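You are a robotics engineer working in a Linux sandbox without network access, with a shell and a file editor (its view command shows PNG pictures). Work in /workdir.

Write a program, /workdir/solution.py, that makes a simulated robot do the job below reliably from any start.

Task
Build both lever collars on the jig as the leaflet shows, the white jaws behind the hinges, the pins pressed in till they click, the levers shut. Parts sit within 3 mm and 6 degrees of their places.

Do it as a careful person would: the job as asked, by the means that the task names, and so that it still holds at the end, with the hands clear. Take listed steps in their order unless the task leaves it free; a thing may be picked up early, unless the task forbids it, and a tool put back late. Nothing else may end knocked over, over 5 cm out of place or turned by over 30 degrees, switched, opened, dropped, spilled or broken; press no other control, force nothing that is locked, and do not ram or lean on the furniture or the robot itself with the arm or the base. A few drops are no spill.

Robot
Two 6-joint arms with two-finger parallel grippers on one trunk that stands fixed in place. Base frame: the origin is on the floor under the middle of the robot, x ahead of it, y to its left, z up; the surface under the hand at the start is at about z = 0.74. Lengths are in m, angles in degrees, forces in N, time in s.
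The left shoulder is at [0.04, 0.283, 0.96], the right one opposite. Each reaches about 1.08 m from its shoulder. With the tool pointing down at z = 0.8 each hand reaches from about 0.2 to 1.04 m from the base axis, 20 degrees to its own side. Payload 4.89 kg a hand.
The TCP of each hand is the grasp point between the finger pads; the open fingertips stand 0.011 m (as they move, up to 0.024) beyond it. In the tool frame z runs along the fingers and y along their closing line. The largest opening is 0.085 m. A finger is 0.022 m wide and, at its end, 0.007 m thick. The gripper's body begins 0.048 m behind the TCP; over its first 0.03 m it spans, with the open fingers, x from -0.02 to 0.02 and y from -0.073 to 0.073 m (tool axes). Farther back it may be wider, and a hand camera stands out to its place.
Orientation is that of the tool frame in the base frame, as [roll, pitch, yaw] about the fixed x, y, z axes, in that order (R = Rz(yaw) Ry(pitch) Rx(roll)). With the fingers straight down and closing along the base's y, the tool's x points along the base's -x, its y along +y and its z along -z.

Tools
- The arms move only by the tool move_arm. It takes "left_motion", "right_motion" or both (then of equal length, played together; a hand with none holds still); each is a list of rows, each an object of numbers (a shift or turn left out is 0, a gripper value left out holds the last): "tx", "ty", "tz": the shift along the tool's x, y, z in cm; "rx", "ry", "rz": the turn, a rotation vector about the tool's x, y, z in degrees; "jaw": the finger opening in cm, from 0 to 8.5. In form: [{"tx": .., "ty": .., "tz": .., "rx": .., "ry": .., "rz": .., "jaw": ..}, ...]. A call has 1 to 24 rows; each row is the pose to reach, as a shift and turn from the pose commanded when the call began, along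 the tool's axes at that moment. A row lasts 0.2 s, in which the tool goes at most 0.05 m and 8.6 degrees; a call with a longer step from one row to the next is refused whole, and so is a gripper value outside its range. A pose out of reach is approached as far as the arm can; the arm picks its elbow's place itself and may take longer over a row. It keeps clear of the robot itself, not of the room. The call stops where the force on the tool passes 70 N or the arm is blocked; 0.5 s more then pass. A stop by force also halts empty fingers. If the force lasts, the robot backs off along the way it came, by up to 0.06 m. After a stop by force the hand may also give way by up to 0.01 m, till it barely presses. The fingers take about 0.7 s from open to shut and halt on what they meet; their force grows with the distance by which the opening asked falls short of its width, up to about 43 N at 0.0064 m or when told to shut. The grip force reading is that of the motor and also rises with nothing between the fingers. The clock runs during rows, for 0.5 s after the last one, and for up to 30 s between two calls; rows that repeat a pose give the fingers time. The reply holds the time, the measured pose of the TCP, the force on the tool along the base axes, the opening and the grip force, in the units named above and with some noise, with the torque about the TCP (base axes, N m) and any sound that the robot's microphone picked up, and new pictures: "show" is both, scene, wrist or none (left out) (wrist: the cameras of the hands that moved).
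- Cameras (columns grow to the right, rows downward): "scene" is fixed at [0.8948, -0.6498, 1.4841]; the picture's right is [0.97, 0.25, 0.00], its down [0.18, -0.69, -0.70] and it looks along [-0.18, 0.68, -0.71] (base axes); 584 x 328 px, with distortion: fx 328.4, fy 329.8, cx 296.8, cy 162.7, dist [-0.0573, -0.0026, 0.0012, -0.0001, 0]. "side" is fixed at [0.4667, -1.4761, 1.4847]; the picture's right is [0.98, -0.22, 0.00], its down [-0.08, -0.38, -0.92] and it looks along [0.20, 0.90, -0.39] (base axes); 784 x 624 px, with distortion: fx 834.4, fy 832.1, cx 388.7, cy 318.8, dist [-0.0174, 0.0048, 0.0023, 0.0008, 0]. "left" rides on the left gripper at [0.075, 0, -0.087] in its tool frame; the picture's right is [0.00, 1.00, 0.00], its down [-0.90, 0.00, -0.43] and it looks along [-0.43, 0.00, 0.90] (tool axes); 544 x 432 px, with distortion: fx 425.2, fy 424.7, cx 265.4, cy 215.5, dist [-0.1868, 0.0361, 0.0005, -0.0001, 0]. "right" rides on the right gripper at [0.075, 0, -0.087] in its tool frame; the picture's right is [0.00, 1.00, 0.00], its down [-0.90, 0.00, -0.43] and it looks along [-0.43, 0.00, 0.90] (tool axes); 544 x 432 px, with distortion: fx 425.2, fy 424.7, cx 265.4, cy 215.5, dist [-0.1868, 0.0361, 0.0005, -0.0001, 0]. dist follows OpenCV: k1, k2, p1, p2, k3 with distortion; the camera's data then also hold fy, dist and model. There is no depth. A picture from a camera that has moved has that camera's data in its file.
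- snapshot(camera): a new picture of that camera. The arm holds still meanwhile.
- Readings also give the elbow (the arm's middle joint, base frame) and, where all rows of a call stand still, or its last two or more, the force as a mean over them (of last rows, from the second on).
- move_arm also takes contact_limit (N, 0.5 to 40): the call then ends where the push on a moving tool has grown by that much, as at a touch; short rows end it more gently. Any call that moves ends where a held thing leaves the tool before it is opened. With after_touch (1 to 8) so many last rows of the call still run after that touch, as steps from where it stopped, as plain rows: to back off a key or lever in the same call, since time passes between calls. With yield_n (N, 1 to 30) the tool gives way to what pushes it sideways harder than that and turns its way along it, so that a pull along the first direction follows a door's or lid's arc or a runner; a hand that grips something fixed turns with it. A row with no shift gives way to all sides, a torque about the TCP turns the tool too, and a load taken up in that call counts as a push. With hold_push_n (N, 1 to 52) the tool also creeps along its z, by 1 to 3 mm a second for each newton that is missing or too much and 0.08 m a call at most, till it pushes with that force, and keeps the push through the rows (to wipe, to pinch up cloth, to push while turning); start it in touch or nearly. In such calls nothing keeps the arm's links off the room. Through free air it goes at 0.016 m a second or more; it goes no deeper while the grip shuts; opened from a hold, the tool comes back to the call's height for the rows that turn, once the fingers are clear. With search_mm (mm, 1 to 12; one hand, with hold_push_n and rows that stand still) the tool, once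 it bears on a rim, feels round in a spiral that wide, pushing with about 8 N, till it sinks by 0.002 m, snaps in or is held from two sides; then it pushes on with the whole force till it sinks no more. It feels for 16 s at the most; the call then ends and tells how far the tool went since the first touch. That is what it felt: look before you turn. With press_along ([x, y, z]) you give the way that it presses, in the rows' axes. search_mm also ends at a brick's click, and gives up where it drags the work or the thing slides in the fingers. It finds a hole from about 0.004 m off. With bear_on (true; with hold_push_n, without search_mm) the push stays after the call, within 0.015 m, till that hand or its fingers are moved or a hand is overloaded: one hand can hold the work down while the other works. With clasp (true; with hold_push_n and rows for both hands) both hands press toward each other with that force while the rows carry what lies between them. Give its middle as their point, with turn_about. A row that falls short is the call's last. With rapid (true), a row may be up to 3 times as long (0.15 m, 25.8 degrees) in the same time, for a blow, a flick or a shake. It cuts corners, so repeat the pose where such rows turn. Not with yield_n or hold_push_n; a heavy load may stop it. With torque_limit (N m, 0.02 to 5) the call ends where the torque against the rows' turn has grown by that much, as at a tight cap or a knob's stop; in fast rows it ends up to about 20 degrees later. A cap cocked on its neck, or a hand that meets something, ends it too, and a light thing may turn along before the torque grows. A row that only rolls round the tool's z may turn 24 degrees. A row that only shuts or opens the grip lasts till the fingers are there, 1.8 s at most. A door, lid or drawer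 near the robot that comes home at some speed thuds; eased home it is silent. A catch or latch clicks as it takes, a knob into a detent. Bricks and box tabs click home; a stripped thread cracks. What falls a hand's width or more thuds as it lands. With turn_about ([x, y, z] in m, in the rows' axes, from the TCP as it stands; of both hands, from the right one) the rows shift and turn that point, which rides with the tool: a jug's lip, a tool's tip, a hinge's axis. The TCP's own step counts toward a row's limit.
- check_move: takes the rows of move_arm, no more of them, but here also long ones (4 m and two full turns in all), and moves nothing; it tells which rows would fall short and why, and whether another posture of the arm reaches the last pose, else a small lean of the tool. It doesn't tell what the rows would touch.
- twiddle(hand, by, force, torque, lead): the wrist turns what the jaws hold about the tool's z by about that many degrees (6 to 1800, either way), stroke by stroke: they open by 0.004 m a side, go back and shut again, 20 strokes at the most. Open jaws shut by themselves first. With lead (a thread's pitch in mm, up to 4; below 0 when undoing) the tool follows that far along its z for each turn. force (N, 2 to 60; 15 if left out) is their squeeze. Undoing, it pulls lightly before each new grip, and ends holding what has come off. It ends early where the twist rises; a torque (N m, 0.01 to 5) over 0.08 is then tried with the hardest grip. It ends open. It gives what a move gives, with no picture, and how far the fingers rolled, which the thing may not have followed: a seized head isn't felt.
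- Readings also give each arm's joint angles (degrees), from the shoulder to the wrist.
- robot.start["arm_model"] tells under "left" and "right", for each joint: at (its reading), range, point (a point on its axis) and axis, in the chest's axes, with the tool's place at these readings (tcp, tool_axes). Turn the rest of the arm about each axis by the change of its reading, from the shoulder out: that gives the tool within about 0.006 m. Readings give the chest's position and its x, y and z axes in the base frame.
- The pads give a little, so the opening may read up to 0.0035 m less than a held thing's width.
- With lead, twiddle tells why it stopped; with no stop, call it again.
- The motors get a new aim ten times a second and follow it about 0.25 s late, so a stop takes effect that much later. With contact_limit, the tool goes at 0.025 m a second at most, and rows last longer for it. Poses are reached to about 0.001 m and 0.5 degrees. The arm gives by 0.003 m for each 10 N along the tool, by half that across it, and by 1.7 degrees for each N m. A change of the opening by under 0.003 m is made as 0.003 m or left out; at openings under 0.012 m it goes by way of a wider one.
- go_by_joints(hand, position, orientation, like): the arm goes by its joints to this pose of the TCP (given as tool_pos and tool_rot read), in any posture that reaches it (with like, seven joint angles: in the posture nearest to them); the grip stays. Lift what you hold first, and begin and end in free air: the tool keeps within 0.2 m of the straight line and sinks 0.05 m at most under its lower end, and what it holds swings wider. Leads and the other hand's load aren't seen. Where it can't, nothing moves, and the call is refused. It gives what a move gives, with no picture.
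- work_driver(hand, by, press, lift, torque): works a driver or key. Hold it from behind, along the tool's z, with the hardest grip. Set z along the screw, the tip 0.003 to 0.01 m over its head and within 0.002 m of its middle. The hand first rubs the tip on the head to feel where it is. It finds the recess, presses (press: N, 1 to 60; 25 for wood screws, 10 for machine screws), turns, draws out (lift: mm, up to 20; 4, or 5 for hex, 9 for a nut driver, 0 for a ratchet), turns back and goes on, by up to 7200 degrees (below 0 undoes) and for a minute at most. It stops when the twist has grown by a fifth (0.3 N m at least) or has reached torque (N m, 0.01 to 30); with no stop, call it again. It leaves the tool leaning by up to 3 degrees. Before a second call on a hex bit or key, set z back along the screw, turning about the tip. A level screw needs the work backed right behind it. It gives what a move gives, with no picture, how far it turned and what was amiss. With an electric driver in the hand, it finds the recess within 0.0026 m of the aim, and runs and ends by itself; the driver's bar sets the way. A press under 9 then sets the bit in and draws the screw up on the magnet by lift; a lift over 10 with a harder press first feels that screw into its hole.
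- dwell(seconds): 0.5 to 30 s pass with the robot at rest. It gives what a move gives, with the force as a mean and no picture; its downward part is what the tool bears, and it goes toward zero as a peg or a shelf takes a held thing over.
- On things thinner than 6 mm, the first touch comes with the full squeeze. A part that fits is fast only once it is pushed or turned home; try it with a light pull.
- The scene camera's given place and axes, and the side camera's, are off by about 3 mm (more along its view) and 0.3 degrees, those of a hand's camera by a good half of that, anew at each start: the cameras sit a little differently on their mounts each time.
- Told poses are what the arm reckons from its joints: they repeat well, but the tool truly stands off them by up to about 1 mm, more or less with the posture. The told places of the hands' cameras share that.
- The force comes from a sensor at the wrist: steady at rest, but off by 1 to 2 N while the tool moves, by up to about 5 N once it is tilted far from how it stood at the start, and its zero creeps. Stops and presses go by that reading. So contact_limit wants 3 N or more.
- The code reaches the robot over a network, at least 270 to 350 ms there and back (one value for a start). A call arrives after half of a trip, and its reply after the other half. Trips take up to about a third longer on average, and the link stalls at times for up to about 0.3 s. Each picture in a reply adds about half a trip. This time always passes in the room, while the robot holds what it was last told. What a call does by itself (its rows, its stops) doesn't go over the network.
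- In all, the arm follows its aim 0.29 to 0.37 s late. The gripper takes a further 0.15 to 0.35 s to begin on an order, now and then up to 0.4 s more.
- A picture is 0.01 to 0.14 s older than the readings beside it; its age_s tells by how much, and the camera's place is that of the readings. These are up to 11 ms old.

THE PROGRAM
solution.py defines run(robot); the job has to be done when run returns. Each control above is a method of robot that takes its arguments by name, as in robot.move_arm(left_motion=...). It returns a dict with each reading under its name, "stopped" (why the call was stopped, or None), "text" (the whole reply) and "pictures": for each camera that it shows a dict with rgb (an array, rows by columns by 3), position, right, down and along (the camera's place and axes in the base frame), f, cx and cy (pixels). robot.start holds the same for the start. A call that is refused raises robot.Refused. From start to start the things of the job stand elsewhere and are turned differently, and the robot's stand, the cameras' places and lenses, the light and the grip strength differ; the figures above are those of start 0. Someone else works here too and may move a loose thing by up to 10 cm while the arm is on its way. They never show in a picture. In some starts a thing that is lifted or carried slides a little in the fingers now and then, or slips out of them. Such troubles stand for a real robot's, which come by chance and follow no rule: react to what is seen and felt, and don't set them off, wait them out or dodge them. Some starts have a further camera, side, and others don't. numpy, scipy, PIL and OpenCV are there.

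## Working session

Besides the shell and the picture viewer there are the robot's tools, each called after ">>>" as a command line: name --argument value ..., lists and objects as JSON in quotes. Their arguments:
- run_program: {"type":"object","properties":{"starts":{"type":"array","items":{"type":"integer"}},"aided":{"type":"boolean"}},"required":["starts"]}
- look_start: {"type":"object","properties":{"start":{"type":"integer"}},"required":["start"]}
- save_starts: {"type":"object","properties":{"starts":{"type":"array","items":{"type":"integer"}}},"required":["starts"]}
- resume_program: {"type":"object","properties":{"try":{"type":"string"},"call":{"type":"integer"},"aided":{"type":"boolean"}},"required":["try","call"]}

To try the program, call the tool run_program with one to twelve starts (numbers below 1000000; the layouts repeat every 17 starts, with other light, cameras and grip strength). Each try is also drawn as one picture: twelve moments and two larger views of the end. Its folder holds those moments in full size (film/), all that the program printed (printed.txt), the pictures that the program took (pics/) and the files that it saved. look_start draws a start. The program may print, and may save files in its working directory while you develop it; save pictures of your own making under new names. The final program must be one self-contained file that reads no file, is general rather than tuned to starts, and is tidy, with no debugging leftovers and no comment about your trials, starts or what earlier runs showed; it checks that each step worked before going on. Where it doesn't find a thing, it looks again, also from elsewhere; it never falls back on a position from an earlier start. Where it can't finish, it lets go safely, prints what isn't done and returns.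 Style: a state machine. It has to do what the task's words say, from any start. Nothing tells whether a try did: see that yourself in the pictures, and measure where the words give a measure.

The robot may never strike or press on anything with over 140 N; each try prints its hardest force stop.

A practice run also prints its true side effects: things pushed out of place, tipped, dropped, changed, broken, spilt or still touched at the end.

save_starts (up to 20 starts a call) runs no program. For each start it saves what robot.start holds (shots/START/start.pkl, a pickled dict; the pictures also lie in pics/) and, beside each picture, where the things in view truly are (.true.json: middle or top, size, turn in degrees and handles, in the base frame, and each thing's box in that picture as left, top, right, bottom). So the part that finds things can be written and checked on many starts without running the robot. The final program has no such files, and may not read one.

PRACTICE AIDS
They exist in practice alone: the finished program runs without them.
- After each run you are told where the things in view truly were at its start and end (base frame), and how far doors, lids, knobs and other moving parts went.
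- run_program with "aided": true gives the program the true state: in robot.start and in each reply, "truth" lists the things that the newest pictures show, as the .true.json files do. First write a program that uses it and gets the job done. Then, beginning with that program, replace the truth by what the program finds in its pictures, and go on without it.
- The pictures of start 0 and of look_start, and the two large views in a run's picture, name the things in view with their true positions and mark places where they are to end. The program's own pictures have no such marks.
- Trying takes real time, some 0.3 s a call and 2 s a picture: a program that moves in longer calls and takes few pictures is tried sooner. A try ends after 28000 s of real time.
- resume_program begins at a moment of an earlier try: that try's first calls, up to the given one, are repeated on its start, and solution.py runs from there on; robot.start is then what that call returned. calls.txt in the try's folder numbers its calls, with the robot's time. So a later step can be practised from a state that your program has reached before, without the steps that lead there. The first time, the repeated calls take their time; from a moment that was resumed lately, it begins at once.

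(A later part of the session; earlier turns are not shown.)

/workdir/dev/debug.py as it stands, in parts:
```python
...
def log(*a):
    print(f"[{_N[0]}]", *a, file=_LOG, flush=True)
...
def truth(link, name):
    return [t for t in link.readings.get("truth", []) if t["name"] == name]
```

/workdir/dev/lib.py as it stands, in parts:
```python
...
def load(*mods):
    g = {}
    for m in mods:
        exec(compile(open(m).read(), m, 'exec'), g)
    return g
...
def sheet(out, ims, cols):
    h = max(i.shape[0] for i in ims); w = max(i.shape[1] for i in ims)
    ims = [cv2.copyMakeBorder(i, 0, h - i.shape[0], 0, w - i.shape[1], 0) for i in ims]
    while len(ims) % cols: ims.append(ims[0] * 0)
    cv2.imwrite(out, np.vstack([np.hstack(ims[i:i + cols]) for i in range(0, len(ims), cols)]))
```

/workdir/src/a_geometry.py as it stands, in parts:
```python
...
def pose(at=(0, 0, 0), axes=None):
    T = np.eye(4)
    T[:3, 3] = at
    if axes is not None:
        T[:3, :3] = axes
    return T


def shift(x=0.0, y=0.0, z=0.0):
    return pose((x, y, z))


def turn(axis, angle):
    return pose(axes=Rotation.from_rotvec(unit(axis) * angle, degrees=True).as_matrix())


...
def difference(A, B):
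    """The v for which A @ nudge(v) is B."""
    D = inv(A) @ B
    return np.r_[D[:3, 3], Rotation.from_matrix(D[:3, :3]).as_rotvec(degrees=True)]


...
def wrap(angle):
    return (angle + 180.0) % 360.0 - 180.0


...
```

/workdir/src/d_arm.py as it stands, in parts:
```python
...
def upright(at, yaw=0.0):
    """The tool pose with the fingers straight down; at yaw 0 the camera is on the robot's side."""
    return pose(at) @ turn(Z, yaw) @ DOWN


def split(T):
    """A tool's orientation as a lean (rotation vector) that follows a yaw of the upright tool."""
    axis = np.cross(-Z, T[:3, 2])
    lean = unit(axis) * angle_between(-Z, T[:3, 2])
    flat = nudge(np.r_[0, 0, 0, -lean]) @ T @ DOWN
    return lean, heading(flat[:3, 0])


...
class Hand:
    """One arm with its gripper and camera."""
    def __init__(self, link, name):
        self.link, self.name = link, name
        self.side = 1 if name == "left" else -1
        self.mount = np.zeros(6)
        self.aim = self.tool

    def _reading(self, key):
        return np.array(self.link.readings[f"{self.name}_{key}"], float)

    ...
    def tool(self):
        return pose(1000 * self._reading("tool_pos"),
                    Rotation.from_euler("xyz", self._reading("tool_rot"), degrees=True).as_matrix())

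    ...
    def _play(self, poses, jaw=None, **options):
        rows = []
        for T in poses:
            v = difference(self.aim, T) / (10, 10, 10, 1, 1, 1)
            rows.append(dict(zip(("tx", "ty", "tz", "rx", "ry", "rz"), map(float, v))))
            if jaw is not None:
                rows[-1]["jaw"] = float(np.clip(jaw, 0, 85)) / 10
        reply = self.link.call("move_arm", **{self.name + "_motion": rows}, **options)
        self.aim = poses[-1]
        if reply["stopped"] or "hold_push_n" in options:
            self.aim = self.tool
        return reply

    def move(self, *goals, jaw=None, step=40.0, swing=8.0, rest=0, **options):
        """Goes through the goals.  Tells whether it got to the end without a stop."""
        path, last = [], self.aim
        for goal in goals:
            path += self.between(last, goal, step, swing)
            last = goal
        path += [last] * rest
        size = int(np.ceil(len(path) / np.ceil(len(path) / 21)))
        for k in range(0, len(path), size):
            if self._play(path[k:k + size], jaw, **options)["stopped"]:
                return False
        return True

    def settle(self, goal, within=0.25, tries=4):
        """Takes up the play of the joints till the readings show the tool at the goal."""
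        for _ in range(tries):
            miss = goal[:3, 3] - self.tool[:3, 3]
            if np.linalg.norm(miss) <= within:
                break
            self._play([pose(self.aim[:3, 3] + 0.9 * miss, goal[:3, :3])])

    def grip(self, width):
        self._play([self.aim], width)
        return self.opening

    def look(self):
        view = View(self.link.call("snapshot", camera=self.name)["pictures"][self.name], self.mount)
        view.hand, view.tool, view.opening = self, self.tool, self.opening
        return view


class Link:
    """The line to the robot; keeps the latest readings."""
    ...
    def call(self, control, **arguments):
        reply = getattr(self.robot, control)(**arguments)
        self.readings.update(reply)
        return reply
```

```bash
cd /workdir; D=runs/006_start9; grep -E "^\[(11|12|13|14|15|16|17|18|13[7-9]|14[0-9]|150|169|170)\]" $D/trace.txt | cut -c1-260
cat > dev/pk.py <<'EOF'
# pk.py run out cols scale calls...   montage of pictures saved at calls (n or n:crop)
import sys,pickle,cv2,numpy as np,os,glob
sys.path.insert(0,'dev'); from lib import sheet
D=glob.glob(f'runs/{int(sys.argv[1]):03d}_*')[0]; ims=[]
for a in sys.argv[5:]:
    n,*c=a.split(':')
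    for cam,p in pickle.load(open(f'{D}/c{int(n):03d}.pk','rb'))[0].items():
        im=(255*(p['rgb'][...,::-1]/255.)**float(os.environ.get('G',.7))).astype('u1')
        if c: x0,y0,x1,y1=map(int,c[0].split(',')); im=im[y0:y1,x0:x1]
        s=float(sys.argv[4]); im=cv2.resize(im,None,fx=s,fy=s,interpolation=cv2.INTER_CUBIC if s>1 else cv2.INTER_AREA)
        cv2.putText(im,f'{n} {cam}',(5,18),0,.55,(0,255,255),1,cv2.LINE_AA); ims.append(im)
sheet(sys.argv[2],ims,int(sys.argv[3]))
EOF
python3 dev/pk.py 6 v/a.png 3 0.9 51 52 137 142 148 167; ls $D/*.pk | tr '\n' ' ' | sed 's|runs/006_start9/||g'
```

```text
[11] t14.9 move_arm l p[704.8 120.5 783.8] r[180.0, 0.0, 180.0] F[0.2, -0.3, 0.4] w85.3 g0.1   
[12] t16.1 move_arm l p[705.4 120.  784.1] r[-179.9, 0.1, -179.9] F[0.3, -0.2, 0.3] w85.3 g0.1   
[13] t17.4 move_arm l p[705.4 119.9 784.1] r[-179.9, 0.1, 180.0] F[0.1, -0.3, 0.3] w85.3 g0.1   
[14] t18.6 move_arm l p[704.3 120.  783.8] r[-179.9, 0.1, 180.0] F[0.5, -0.1, 0.0] w85.3 g0.1   
[15] t19.7 move_arm l p[705.  120.7 784.2] r[-179.9, 0.1, 180.0] F[0.2, 0.2, 0.2] w85.3 g0.0   
[16] t22.0 move_arm l p[705.  120.8 784.5] r[-179.9, 0.1, 180.0] F[0.0, 0.4, 0.3] w74.8 g41.4   
[17] t23.5 move_arm l p[704.7 120.5 829.4] r[-179.9, 0.1, 180.0] F[0.6, 0.3, -0.4] w61.9 g2.0  STOP stopped in row 2 (left hand): the held thing left the tool; the commanded pose is now the  
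[18] t25.4 move_arm l p[735.6  -5.2 825.1] r[180.0, 0.0, 180.0] F[0.6, -0.2, 0.1] w0.0 g32.1   
[137] t202.7 move_arm l p[661.9 -39.  805.1] r[-179.6, 0.0, 108.3] F[-2.1, 0.9, 5.7] w7.1 g41.0   
[138] t203.9 move_arm l p[664.  -39.9 807.8] r[-179.6, -0.1, 108.4] F[-0.4, 0.3, 0.3] w7.1 g41.0   
[139] t205.1 move_arm l p[663.9 -41.2 809.7] r[-179.6, -0.1, 108.4] F[-0.2, 0.1, -0.1] w7.1 g41.4   
[140] t206.3 move_arm l p[664.  -41.1 809.8] r[-179.6, -0.1, 108.4] F[-0.2, -0.1, 0.1] w7.1 g41.6   
[141] t207.5 move_arm l p[663.2 -40.1 809.7] r[-179.6, -0.1, 108.4] F[0.0, -0.2, -0.2] w7.1 g41.1   
[142] t207.5 snapshot {'camera': 'left'}  ['taken']
[143] t210.3 move_arm l p[669.4 -39.5 806.9] r[-179.5, -0.1, 108.5] F[-1.3, 0.3, -0.5] w6.7 g41.3 {'contact_limit': 4} STOP stopped in row 7 (left hand): the force on the tool changed by as much as was asked; the c 
[144] t211.6 move_arm l p[682.9 -41.  809.2] r[-179.9, -0.3, 108.0] F[-4.6, -0.8, 0.1] w7.1 g41.6   
[145] t212.8 move_arm l p[687.  -40.5 810.8] r[179.6, -0.2, 107.8] F[0.0, 0.1, -0.3] w7.1 g41.7   
[146] t214.0 move_arm l p[686.1 -41.1 809.6] r[179.6, -0.2, 107.8] F[0.2, 0.3, -0.1] w7.1 g41.7   
[147] t215.2 move_arm l p[686.2 -41.1 809.6] r[179.6, -0.2, 107.8] F[0.0, 0.4, -0.2] w7.1 g41.4   
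[148] t215.2 snapshot {'camera': 'left'}  ['taken']
[149] t217.3 move_arm l p[686.4 -41.2 809.8] r[179.9, 0.0, 107.8] F[0.5, 0.3, -0.3] w10.1 g0.1   
[150] t219.6 move_arm l p[686.  -41.  860.5] r[179.9, 0.0, 107.8] F[0.3, 0.1, -0.3] w10.1 g0.1   
[169] t250.3 move_arm r p[688.1  -4.6 844.8] r[-179.7, 0.1, 179.8] F[0.3, -0.5, -0.5] w12.0 g41.9 {'contact_limit': 6}  
[170] t253.4 move_arm r p[687.7  -5.  826.7] r[-179.7, 0.0, 179.8] F[0.2, -0.7, 2.6] w12.0 g41.6 {'contact_limit': 6}  
c020.pk c027.pk c034.pk c051.pk c052.pk c054.pk c057.pk c072.pk c073.pk c075.pk c078.pk c094.pk c095.pk c097.pk c100.pk c115.pk c116.pk c118.pk c121.pk c128.pk c136.pk c142.pk c148.pk c151.pk c167.pk c168.pk c171.pk c173.pk c192.pk Traceback (most recent call last):
  File "/workdir/dev/pk.py", line 7, in <module>
    for cam,p in pickle.load(open(f'{D}/c{int(n):03d}.pk','rb'))[0].items():
                             ~~~~^^^^^^^^^^^^^^^^^^^^^^^^^^^^^^
FileNotFoundError: [Errno 2] No such file or directory: 'runs/006_start9/c137.pk'
```

```bash
cd /workdir; python3 dev/pk.py 6 v/a.png 3 0.9 51 52 136 142 167 168; sed -n 17p runs/006_start9/trace.txt >/dev/null; python3 -c "
import pickle
print(pickle.load(open('runs/006_start9/c020.pk','rb'))[1]['truth'][0])"; grep -E "^\[(3[6-9]|4[0-4]|13[3-6])\]" runs/006_start9/trace.txt | cut -c1-200
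```

```text
{'name': 'collar ring', 'centre': [0.697, 0.12, 0.77], 'size': [0.092, 0.075, 0.036], 'yaw': -180.0, 'tilt': 0, 'foot_top_z': [0.752, 0.788]}
[36] t53.8 move_arm r p[ 678.4 -239.4  849.3] r[-179.6, 0.0, 90.0] F[0.1, -0.7, -0.1] w22.5 g0.2   
[37] t55.1 move_arm r p[ 679.2 -239.6  795.5] r[-179.7, -0.1, 90.2] F[0.0, -0.5, -0.1] w22.5 g0.1   
[38] t56.3 move_arm r p[ 678.1 -240.3  795.1] r[-179.7, -0.1, 90.2] F[0.0, -0.2, 0.4] w22.5 g0.0   
[39] t57.4 move_arm r p[ 679.  -239.6  795.4] r[-179.7, -0.1, 90.2] F[0.2, -0.4, 0.0] w22.5 g0.1   
[40] t58.6 move_arm r p[ 679.6 -240.5  795.5] r[-179.7, -0.1, 90.2] F[0.2, -0.2, 0.0] w22.5 g0.0   
[41] t59.8 move_arm r p[ 678.9 -239.5  795.5] r[-179.7, -0.1, 90.2] F[0.2, -0.4, 0.3] w22.5 g0.0   
[42] t61.4 move_arm r p[ 678.9 -239.5  795.6] r[-179.7, -0.1, 90.2] F[0.2, -0.3, 0.4] w6.7 g41.5   
[43] t63.1 move_arm r p[ 678.8 -239.8  859.7] r[-179.7, -0.1, 90.2] F[0.4, -0.4, 0.3] w6.7 g42.1   
[44] t66.6 move_arm r p[ 693.4 -116.9  859.6] r[-180.0, 0.0, -176.2] F[0.4, -0.6, -0.1] w6.7 g41.8   
[133] t196.4 move_arm l p[835.6 103.8 791.2] r[-179.9, -0.4, 138.4] F[-0.2, 0.3, 0.1] w24.8 g0.1   
[134] t198.3 move_arm l p[835.6 103.7 791.2] r[-179.9, -0.4, 138.4] F[-0.2, 0.6, 0.3] w7.1 g41.6   
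[135] t199.8 move_arm l p[833.4 105.8 833.3] r[-179.9, -0.4, 138.4] F[-0.3, 0.3, -0.1] w7.1 g41.6   
[136] t199.8 snapshot {'camera': 'left'}  ['taken']
```

View /workdir/v/a.png

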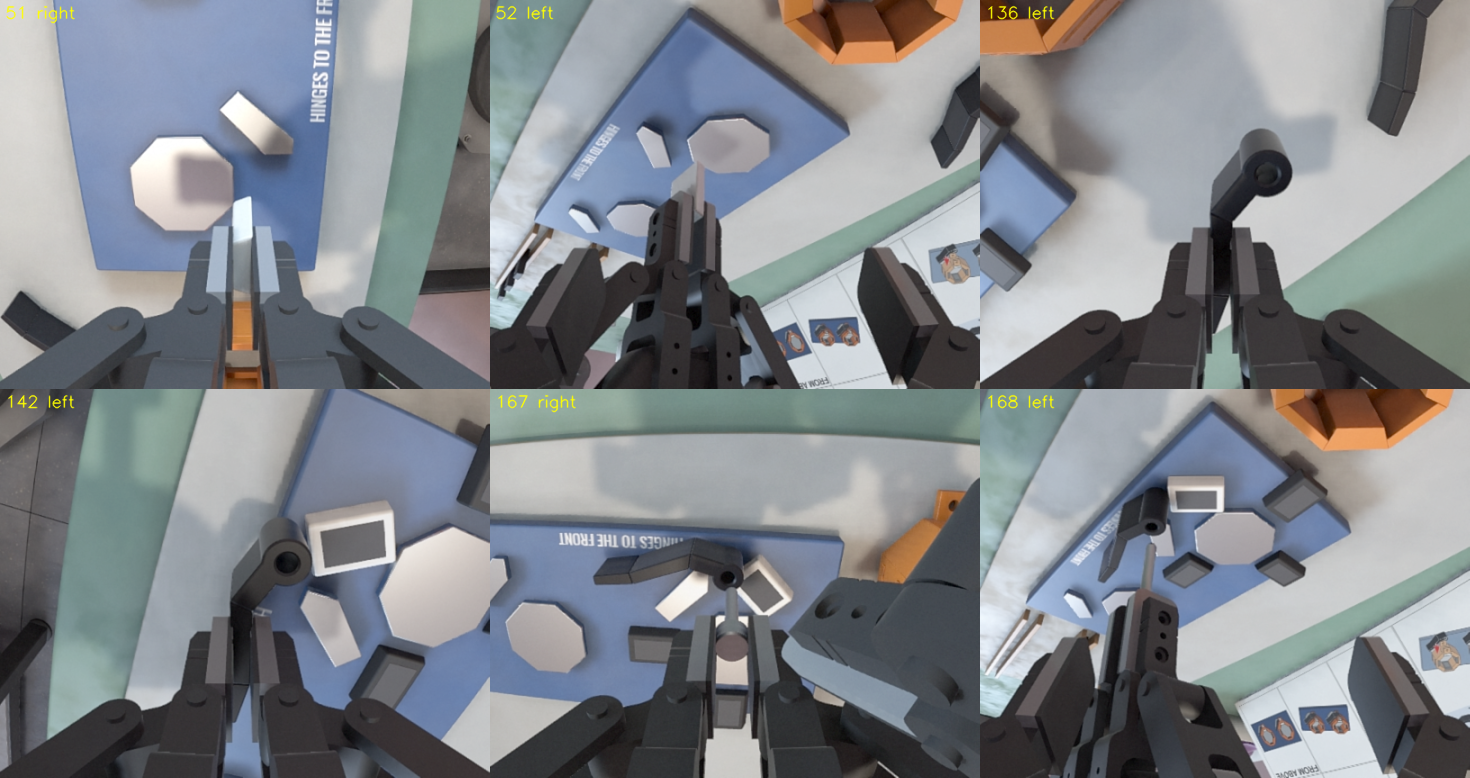

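```bash
cd /workdir
python3 - <<'EOF'
s=open('src/d_arm.py').read()
s=s.replace("""        self.aim = self.tool

    def _reading""","""
    def _reading""")
s=s.replace("difference(self.aim, T)","difference(base, T)").replace("        rows = []\n","        rows, base = [], self.tool\n")
s=s.replace("""        reply = self.link.call("move_arm", **{self.name + "_motion": rows}, **options)
        self.aim = poses[-1]
        if reply["stopped"] or "hold_push_n" in options:
            self.aim = self.tool
        return reply
""","""        return self.link.call("move_arm", **{self.name + "_motion": rows}, **options)
""")
s=s.replace("path, last = [], self.aim","path, last = [], self.tool")
s=s.replace("pose(self.aim[:3, 3] + 0.9 * miss, goal[:3, :3])","pose(goal[:3, 3], self.tool[:3, :3])").replace("[self.aim]","[self.tool]")
open('src/d_arm.py','w').write(s)
EOF
cat > dev/e5.py <<'EOF'
def run(robot):
    link = Link(robot); L, R = Hand(link, 'left'), Hand(link, 'right')
    def near(name, p): return min(truth(link, name), key=lambda t: np.linalg.norm(np.array(t['centre']) * 1000 - p))
    def tr(h, name):
        h.look(); t = near(name, h.tool[:3, 3]); log('   ', t['name'], 'rel', np.array(t['centre']) * 1000 - h.tool[:3, 3], t['yaw'], t['tilt'], 'w', h.opening, link.readings['stopped'])
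    J = np.array(near('collar jig', 0)['centre']) * 1000
    R.move(upright(J + (0, -250, 150)))
    if abs(J[0] - 727) < 1:
        rng = np.random.default_rng(0)
        for k in range(6):
            G = upright(J + (0, -100, 80) + rng.uniform(-30, 30, 3)); R.move(G); cmd = G.copy(); out = []
            for i in range(4):
                base = R.tool
                c = G[:3, 3] - base[:3, 3]
                R._play([shift(*d) @ shift(*c) @ base for d in ((2, 2, 3), (1, 1, 1.5), (0, 0, 0), (0, 0, 0))] if k % 2 else [shift(*c) @ base] * 2)
                out.append(R.tool[:3, 3] - G[:3, 3])
            p = R.tool
            R._play([shift(0, 0, -z) @ p for z in (1.5, 3, 4.5)]); out.append(R.tool[:3, 3] - p[:3, 3])
            log('approach', k % 2, *out)
        R.move(upright(J + (0, -250, 150)))
    t = near('collar ring', J)
    for k in range(5):
        t = near('collar ring', J)
        if t['tilt'] > 3: break
        P = np.array(t['centre']) * 1000 - 8.5 * turn(Z, t['yaw'])[:3, 0]; yaw = wrap(t['yaw'] + 180)
        P[2] = 784 - (0, 6, 0, 6, 12)[k]
        L.move(upright(P + (0, 0, 50), yaw), jaw=85); L.move(upright(P, yaw)); w = L.grip((0, 0, 70, 70, 0)[k]); log('ring', k, w)
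        ok = L.move(upright(P + (0, 0, 30), yaw), step=10); tr(L, 'collar ring')
        if ok:
            L.move(upright(P + (0, -50, 40), yaw), upright(P + (0, 0, 30), yaw), step=25); tr(L, 'collar ring')
            L.move(upright(P, yaw), step=3, contact_limit=4)
        L.grip(85); L.move(upright(P + (0, 0, 50), yaw)); L.look()
    for k in range(4):
        P = J + (-48, -170 - 50 * k, 33.5)
        R.move(upright(P + (0, 0, 50), 90), jaw=22); R.move(upright(P, 90)); w = R.grip(0); log('pad', k, w)
        nm = 'rubber pad' if k else 'clamp jaw'
        ok = R.move(upright(P + (0, 0, 40), 90), step=10); tr(R, nm)
        if ok:
            R.move(upright(P + (50, 100, 60), 0), upright(P + (0, 0, 40), 90), step=25); tr(R, nm)
            R.move(upright(P + (0, 0, 15), 90)); R.move(upright(P, 90), step=3, contact_limit=4)
        R.grip(22); R.move(upright(P + (0, 0, 50), 90))
EOF
cat src/a_geometry.py dev/shapes0.py src/c_vision.py src/d_arm.py dev/debug.py dev/e5.py > solution.py
```

```text
(no output)
```

>>> run_program --starts '[9,0,5,7]' --aided true

```text
start 9: the program ran to its end; ended at 228 s after 141 calls; force stops 0; side effects: none; picture: runs/007_start9/film.png
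truly, at the start (base frame, m): collar ring middle [0.696, 0.12, 0.77], turned -180.0 degrees; clamp jaw middle [0.679, -0.24, 0.767], turned 0.0 degrees; rubber pad middle [0.679, -0.29, 0.767], turned 0.0 degrees; rubber pad middle [0.679, -0.34, 0.767], turned 0.0 degrees; rubber pad middle [0.679, -0.39, 0.767], turned 0.0 degrees; cam lever middle [0.835, 0.11, 0.764], turned -180.0 degrees; collar ring middle [0.711, 0.328, 0.765], turned 106.0 degrees; clamp jaw middle [0.739, -0.34, 0.767], turned 0.0 degrees; rubber pad middle [0.739, -0.39, 0.767], turned 0.0 degrees; rubber pad middle [0.739, -0.24, 0.767], turned 0.0 degrees; rubber pad middle [0.739, -0.29, 0.767], turned 0.0 degrees; cam lever middle [0.835, 0.21, 0.764], turned -180.0 degrees; hinge pin middle [0.811, -0.251, 0.757], turned -128.0 degrees; hinge pin middle [0.815, -0.34, 0.774], turned -90.0 degrees; collar jig middle [0.727, -0.07, 0.762], turned -90.0 degrees; collar board middle [0.765, -0.07, 0.761], turned -90.0 degrees
truly, at the end (base frame, m): collar ring middle [0.697, 0.117, 0.77], turned -180.0 degrees; clamp jaw middle [0.679, -0.241, 0.767], turned 0.0 degrees; rubber pad middle [0.679, -0.29, 0.767], turned 0.0 degrees; rubber pad middle [0.679, -0.34, 0.767], turned 0.0 degrees; rubber pad middle [0.68, -0.391, 0.767], turned 0.0 degrees; cam lever middle [0.835, 0.11, 0.764], turned 180.0 degrees; collar ring middle [0.711, 0.328, 0.765], turned 106.0 degrees; clamp jaw middle [0.739, -0.34, 0.767], turned 0.0 degrees; rubber pad middle [0.739, -0.39, 0.767], turned 0.0 degrees; rubber pad middle [0.739, -0.24, 0.767], turned 0.0 degrees; rubber pad middle [0.739, -0.29, 0.767], turned 0.0 degrees; cam lever middle [0.835, 0.21, 0.764], turned 180.0 degrees; hinge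 pin middle [0.811, -0.251, 0.757], turned -128.0 degrees; hinge pin middle [0.815, -0.34, 0.774], turned -90.0 degrees; collar jig middle [0.727, -0.07, 0.762], turned -90.0 degrees; collar board middle [0.765, -0.07, 0.761], turned -90.0 degrees

start 0: the program ran to its end; ended at 172 s after 104 calls; force stops 0; side effects: none; picture: runs/007_start0/film.png
truly, at the start (base frame, m): collar ring middle [0.797, 0.17, 0.77], turned 180.0 degrees; clamp jaw middle [0.779, -0.19, 0.767], turned 0.0 degrees; rubber pad middle [0.779, -0.24, 0.767], turned 0.0 degrees; rubber pad middle [0.779, -0.29, 0.767], turned 0.0 degrees; rubber pad middle [0.779, -0.34, 0.767], turned 0.0 degrees; cam lever middle [0.909, 0.179, 0.764], turned 72.0 degrees; collar ring middle [0.745, 0.314, 0.77], turned 128.0 degrees; clamp jaw middle [0.839, -0.29, 0.767], turned 0.0 degrees; rubber pad middle [0.839, -0.34, 0.767], turned 0.0 degrees; rubber pad middle [0.839, -0.19, 0.767], turned 0.0 degrees; rubber pad middle [0.839, -0.24, 0.767], turned 0.0 degrees; cam lever middle [0.935, 0.26, 0.764], turned 180.0 degrees; hinge pin middle [0.915, -0.22, 0.774], turned -90.0 degrees; hinge pin middle [0.915, -0.29, 0.774], turned -90.0 degrees; collar jig middle [0.827, -0.02, 0.762], turned -90.0 degrees; collar board middle [0.865, -0.02, 0.761], turned -90.0 degrees
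truly, at the end (base frame, m): collar ring middle [0.795, 0.173, 0.77], turned 179.0 degrees; clamp jaw middle [0.779, -0.19, 0.767], turned 0.0 degrees; rubber pad middle [0.779, -0.24, 0.767], turned 0.0 degrees; rubber pad middle [0.779, -0.291, 0.767], turned 0.0 degrees; rubber pad middle [0.78, -0.341, 0.767], turned 0.0 degrees; cam lever middle [0.909, 0.179, 0.764], turned 72.0 degrees; collar ring middle [0.745, 0.314, 0.77], turned 128.0 degrees; clamp jaw middle [0.839, -0.29, 0.767], turned 0.0 degrees; rubber pad middle [0.839, -0.34, 0.767], turned 0.0 degrees; rubber pad middle [0.839, -0.19, 0.767], turned 0.0 degrees; rubber pad middle [0.839, -0.24, 0.767], turned 0.0 degrees; cam lever middle [0.935, 0.26, 0.764], turned 180.0 degrees; hinge pin middle [0.915, -0.22, 0.774], turned -90.0 degrees; hinge pin middle [0.915, -0.29, 0.774], turned -90.0 degrees; collar jig middle [0.827, -0.02, 0.762], turned -90.0 degrees; collar board middle [0.865, -0.02, 0.761], turned -90.0 degrees

start 5: the program ran to its end; ended at 136 s after 82 calls; force stops 1, the hardest at 77 N; side effects: none; picture: runs/007_start5/film.png
truly, at the start (base frame, m): collar ring middle [0.797, 0.17, 0.77], turned 180.0 degrees; clamp jaw middle [0.779, -0.19, 0.767], turned 0.0 degrees; rubber pad middle [0.779, -0.24, 0.767], turned 0.0 degrees; rubber pad middle [0.779, -0.29, 0.767], turned 0.0 degrees; rubber pad middle [0.779, -0.34, 0.767], turned 0.0 degrees; cam lever middle [0.935, 0.16, 0.764], turned 180.0 degrees; collar ring middle [0.795, 0.349, 0.768], turned 179.0 degrees; clamp jaw middle [0.839, -0.29, 0.767], turned 0.0 degrees; rubber pad middle [0.839, -0.34, 0.767], turned 0.0 degrees; rubber pad middle [0.839, -0.19,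 0.767], turned 0.0 degrees; rubber pad middle [0.839, -0.24, 0.767], turned 0.0 degrees; cam lever middle [0.946, 0.277, 0.764], turned -26.0 degrees; hinge pin middle [0.915, -0.22, 0.774], turned -90.0 degrees; hinge pin middle [0.915, -0.29, 0.774], turned -90.0 degrees; collar jig middle [0.827, -0.02, 0.762], turned -90.0 degrees
truly, at the end (base frame, m): collar ring middle [0.876, 0.219, 0.782], turned 127.0 degrees; clamp jaw middle [0.779, -0.189, 0.767], turned 0.0 degrees; rubber pad middle [0.78, -0.24, 0.767], turned 0.0 degrees; rubber pad middle [0.779, -0.291, 0.767], turned 0.0 degrees; rubber pad middle [0.779, -0.34, 0.767], turned 0.0 degrees; cam lever middle [0.935, 0.16, 0.764], turned 180.0 degrees; collar ring middle [0.795, 0.349, 0.768], turned 179.0 degrees; clamp jaw middle [0.839, -0.29, 0.767], turned 0.0 degrees; rubber pad middle [0.839, -0.34, 0.767], turned 0.0 degrees; rubber pad middle [0.839, -0.19, 0.767], turned 0.0 degrees; rubber pad middle [0.839, -0.24, 0.767], turned 0.0 degrees; cam lever middle [0.947, 0.276, 0.764], turned -26.0 degrees; hinge pin middle [0.915, -0.22, 0.774], turned -90.0 degrees; hinge pin middle [0.915, -0.29, 0.774], turned -90.0 degrees; collar jig middle [0.827, -0.02, 0.762], turned -90.0 degrees; collar board middle [0.865, -0.02, 0.761], turned -90.0 degrees

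start 7: the program ran to its end; ended at 164 s after 104 calls; force stops 0; side effects: none; picture: runs/007_start7/film.png
truly, at the start (base frame, m): collar ring middle [0.747, 0.17, 0.77], turned 180.0 degrees; clamp jaw middle [0.729, -0.19, 0.767], turned 0.0 degrees; rubber pad middle [0.729, -0.24, 0.767], turned 0.0 degrees; rubber pad middle [0.729, -0.29, 0.767], turned 0.0 degrees; rubber pad middle [0.729, -0.34, 0.767], turned 0.0 degrees; cam lever middle [0.885, 0.16, 0.764], turned 180.0 degrees; collar ring middle [0.753, 0.299, 0.77], turned 3.0 degrees; clamp jaw middle [0.789, -0.29, 0.767], turned 0.0 degrees; rubber pad middle [0.789, -0.34, 0.767], turned 0.0 degrees; rubber pad middle [0.789, -0.19, 0.767], turned 0.0 degrees; rubber pad middle [0.789, -0.24, 0.767], turned 0.0 degrees; cam lever middle [0.879, 0.373, 0.75], turned -64.0 degrees; hinge pin middle [0.872, -0.239, 0.757], turned -79.0 degrees; hinge pin middle [0.865, -0.29, 0.774], turned -90.0 degrees; collar jig middle [0.777, -0.02, 0.762], turned -90.0 degrees; collar board middle [0.815, -0.02, 0.761], turned -90.0 degrees
truly, at the end (base frame, m): collar ring middle [0.747, 0.169, 0.77], turned 180.0 degrees; clamp jaw middle [0.729, -0.19, 0.767], turned 0.0 degrees; rubber pad middle [0.729, -0.24, 0.767], turned 0.0 degrees; rubber pad middle [0.729, -0.29, 0.767], turned 0.0 degrees; rubber pad middle [0.729, -0.34, 0.767], turned 0.0 degrees; cam lever middle [0.885, 0.16, 0.764], turned 180.0 degrees; collar ring middle [0.753, 0.299, 0.77], turned 3.0 degrees; clamp jaw middle [0.789, -0.29, 0.767], turned 0.0 degrees; rubber pad middle [0.789, -0.34, 0.767], turned 0.0 degrees; rubber pad middle [0.789, -0.19, 0.767], turned 0.0 degrees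; rubber pad middle [0.789, -0.24, 0.767], turned 0.0 degrees; cam lever middle [0.879, 0.374, 0.75], turned -63.0 degrees; hinge pin middle [0.872, -0.239, 0.757], turned -78.0 degrees; hinge pin middle [0.865, -0.29, 0.774], turned -90.0 degrees; collar jig middle [0.777, -0.02, 0.762], turned -90.0 degrees; collar board middle [0.815, -0.02, 0.761], turned -90.0 degrees
```

```bash
cd /workdir; for D in $(ls -d runs/* | tail -4); do echo $D; cat $D/log.txt | cut -c1-130 | sed 's/collar ring//; s/rubber pad//; s/  */ /g; s/None//' | awk '/ring|pad|appr/{printf "\n"} {printf "%s ", $0}'; echo; done
```

```text
runs/007_start0

[4] ring 0 74.89999999999999 [6] rel [ -9.5 0.9 -14.2] 180.0 0 w 74.89999999999999  [8] rel [ -9.6 0.3 -13.9] -180.0 0 w 74.89999999999999  
[15] ring 1 75.1 [17] rel [-8.4 0.9 -7. ] 180.0 0 w 75.1  [19] rel [-8.5 0.6 -7.7] -180.0 0 w 75.1  
[26] ring 2 75.1 [28] rel [ -8.9 0.4 -14.6] 179.0 0 w 75.1  [30] rel [ -8.1 0.8 -13.7] 179.0 0 w 75.1  
[37] ring 3 75.1 [39] rel [-8.2 0.7 -8.4] 179.0 1 w 75.1  [41] rel [-9.1 0.9 -7.6] 179.0 0 w 75.1  
[48] ring 4 74.89999999999999 [50] rel [-9.1 0.7 -1.8] 179.0 0 w 74.89999999999999  [52] rel [-9. 0.4 -2. ] 179.0 0 w 74.89999999999999  
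[59] pad 0 7.3 [61] clamp jaw rel [ 0.1 0. -28. ] 0.0 1 w 7.3  [64] clamp jaw rel [ 0.2 0. -27.8] 0.0 1 w 6.8  
[71] pad 1 6.8 [73] rel [ 0.4 -0.1 -27.8] 0.0 2 w 6.8  [76] rel [ 0.6 0.1 -28.2] 0.0 1 w 6.8  
[83] pad 2 6.8 [85] rel [ -0.2 -0.9 -27.2] 0.0 0 w 6.8  [88] rel [ 0.7 -0.8 -28.4] 0.0 0 w 6.8  
[95] pad 3 6.8 [97] rel [ 0.4 -0.7 -29.2] 0.0 1 w 6.8  [100] rel [ 0.5 -1.1 -29.5] 0.0 1 w 6.8  
runs/007_start5

[4] ring 0 12.0 [6] rel [ 73.9 51.6 -42. ] 127.0 0 w 27.5  [8] rel [ 74.5 52.6 -44.6] 127.0 0 w 27.5  
[15] ring 1 74.80000000000001 [17] rel [-5. 7. -8.3] 127.0 0 w 74.80000000000001  [19] rel [-5.4 6.7 -8. ] 127.0 0 w 74.80000000000001  
[26] ring 2 75.2 [28] rel [ -4.9 5.9 -13.5] 127.0 0 w 75.2  [30] rel [ -4.5 6.3 -13.7] 127.0 1 w 75.2  
[37] pad 0 6.7 [39] clamp jaw rel [ -0.2 0.2 -28.5] 0.0 1 w 6.7  [42] clamp jaw rel [ 0.1 0.3 -29.1] 0.0 0 w 6.7  
[49] pad 1 6.7 [51] rel [ 0.1 0. -28.2] 0.0 1 w 6.7  [54] rel [ 0.4 -0.3 -28.8] 0.0 0 w 6.7  
[61] pad 2 6.7 [63] rel [ -0.3 -0.2 -27.5] 0.0 2 w 6.7  [66] rel [ -0.3 -0.3 -27.9] 0.0 1 w 6.7  
[73] pad 3 6.7 [75] rel [ -0.1 0.1 -28.4] 0.0 1 w 6.7  [78] rel [ -0.2 -0.3 -27.8] 0.0 1 w 6.7  
runs/007_start7

[4] ring 0 74.80000000000001 [6] rel [ -9.1 0.4 -15.4] -180.0 0 w 74.80000000000001  [8] rel [ -9.3 -0.7 -15.7] -180.0 0 w 74.80000000000001  
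[15] ring 1 74.80000000000001 [17] rel [-9.3 -0.1 -8.4] 180.0 0 w 74.80000000000001  [19] rel [-9. 0.5 -7.7] -180.0 0 w 74.80000000000001  
[26] ring 2 74.80000000000001 [28] rel [ -8.3 -0.2 -14.2] -180.0 0 w 74.80000000000001  [30] rel [ -8.7 0. -14. ] -180.0 0 w 74.80000000000001  
[37] ring 3 74.80000000000001 [39] rel [-9.3 -0.2 -8.4] -180.0 1 w 74.80000000000001  [41] rel [-8.2 -0.1 -8.8] -180.0 0 w 74.80000000000001  
[48] ring 4 74.80000000000001 [50] rel [-8.7 0.1 -1.6] -180.0 0 w 74.80000000000001  [52] rel [-8.6 -0.2 -8. ] -180.0 1 w 74.80000000000001  
[59] pad 0 7.1000000000000005 [61] clamp jaw rel [ -0.1 0.5 -28.5] 0.0 2 w 7.1000000000000005  [64] clamp jaw rel [ 0.1 0. -34.1] 0.0 0 w 6.8999999999999995  
[71] pad 1 6.8999999999999995 [73] rel [ 0. 0.5 -28.3] 0.0 1 w 6.8999999999999995  [76] rel [ -0.7 -0.1 -30.4] 0.0 0 w 6.8999999999999995  
[83] pad 2 6.8999999999999995 [85] rel [ 0. 0.4 -28.5] 0.0 2 w 6.8999999999999995  [88] rel [ -0.2 0.7 -28.5] 0.0 2 w 6.8999999999999995  
[95] pad 3 6.8999999999999995 [97] rel [ 0. 0.2 -28.1] 0.0 1 w 6.8999999999999995  [100] rel [ 0.2 0.8 -28.2] 0.0 1 w 6.8999999999999995  
runs/007_start9

[7] approach 0 [-0.12 -0.29 -0.06] [-0.12 -0.29 -0.06] [-0.12 -0.29 -0.06] [ 0.78 0.51 -0.16] [ 0.1 -0.2 -4. ] 
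[13] approach 1 [ 0.21 -0.4 0.83] [-0.39 0.4 -0.27] [ 0.21 -0.1 -0.07] [ 0.11 -0.2 -0.07] [ 0.1 0. -4.3] 
[19] approach 0 [-0.2 -0.07 -0.52] [-0.1 0.13 0.58] [-0.1 0.13 0.48] [-0.1 0.13 -0.72] [ 0.2 0.2 -3.9] 
[25] approach 1 [-0.1 -0.35 0.44] [0.4 0.45 0.04] [-0.3 -0.15 0.04] [ 0.3 0.15 -0.06] [-0.1 0.1 -4.8] 
[31] approach 0 [ 0.16 0.38 -0.08] [ 0.16 -0.62 -0.28] [-0.54 0.38 0.02] [ 0.26 -0.72 -0.08] [ 0.1 0.5 -4.1] 
[37] approach 1 [ 0.06 -0.19 0.11] [-0.64 0.31 -0.19] [0.46 0.21 0.31] [-0.24 -0.39 0.01] [-0.1 0. -4.6] 
[41] ring 0 74.80000000000001 [43] rel [ -8.8 -0.1 -15. ] -180.0 0 w 74.80000000000001  [45] rel [ -9. 0.2 -14.6] 180.0 0 w 74.80000000000001  
[52] ring 1 74.80000000000001 [54] rel [-7.4 -0.1 -8.1] -180.0 0 w 74.80000000000001  [56] rel [-7.8 -0.5 -7.7] 180.0 0 w 74.80000000000001  
[63] ring 2 74.80000000000001 [65] rel [ -8.1 -0.8 -13.6] 180.0 0 w 74.80000000000001  [67] rel [ -8.1 -0.5 -19.8] 180.0 1 w 74.80000000000001  
[74] ring 3 74.80000000000001 [76] rel [-8.3 -0.2 -6.9] 180.0 0 w 74.80000000000001  [78] rel [-8.2 -0.6 -8.1] -180.0 0 w 74.80000000000001  
[85] ring 4 74.80000000000001 [87] rel [-8.1 -0.8 -2.1] -180.0 0 w 74.80000000000001  [89] rel [ -7.9 -0.6 -10.2] -180.0 0 w 74.80000000000001  
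[96] pad 0 7.1000000000000005 [98] clamp jaw rel [ 0.1 -0.7 -27.6] 0.0 1 w 7.1000000000000005  [101] clamp jaw rel [ 0.3 -0.4 -28.3] 0.0 1 w 7.1000000000000005  
[108] pad 1 6.7 [110] rel [ -0.4 -0.8 -28.1] 0.0 0 w 6.7  [113] rel [ 0. 0.4 -27.8] 0.0 0 w 6.7  
[120] pad 2 6.7 [122] rel [ 0.6 0.4 -28.4] 0.0 1 w 6.7  [125] rel [ 0.4 0.3 -28. ] 0.0 1 w 6.7  
[132] pad 3 6.7 [134] rel [ 0.1 -0.3 -28.7] 0.0 1 w 6.7  [137] rel [ -0.1 -0.2 -28.6] 0.0 1 w 6.7  
```

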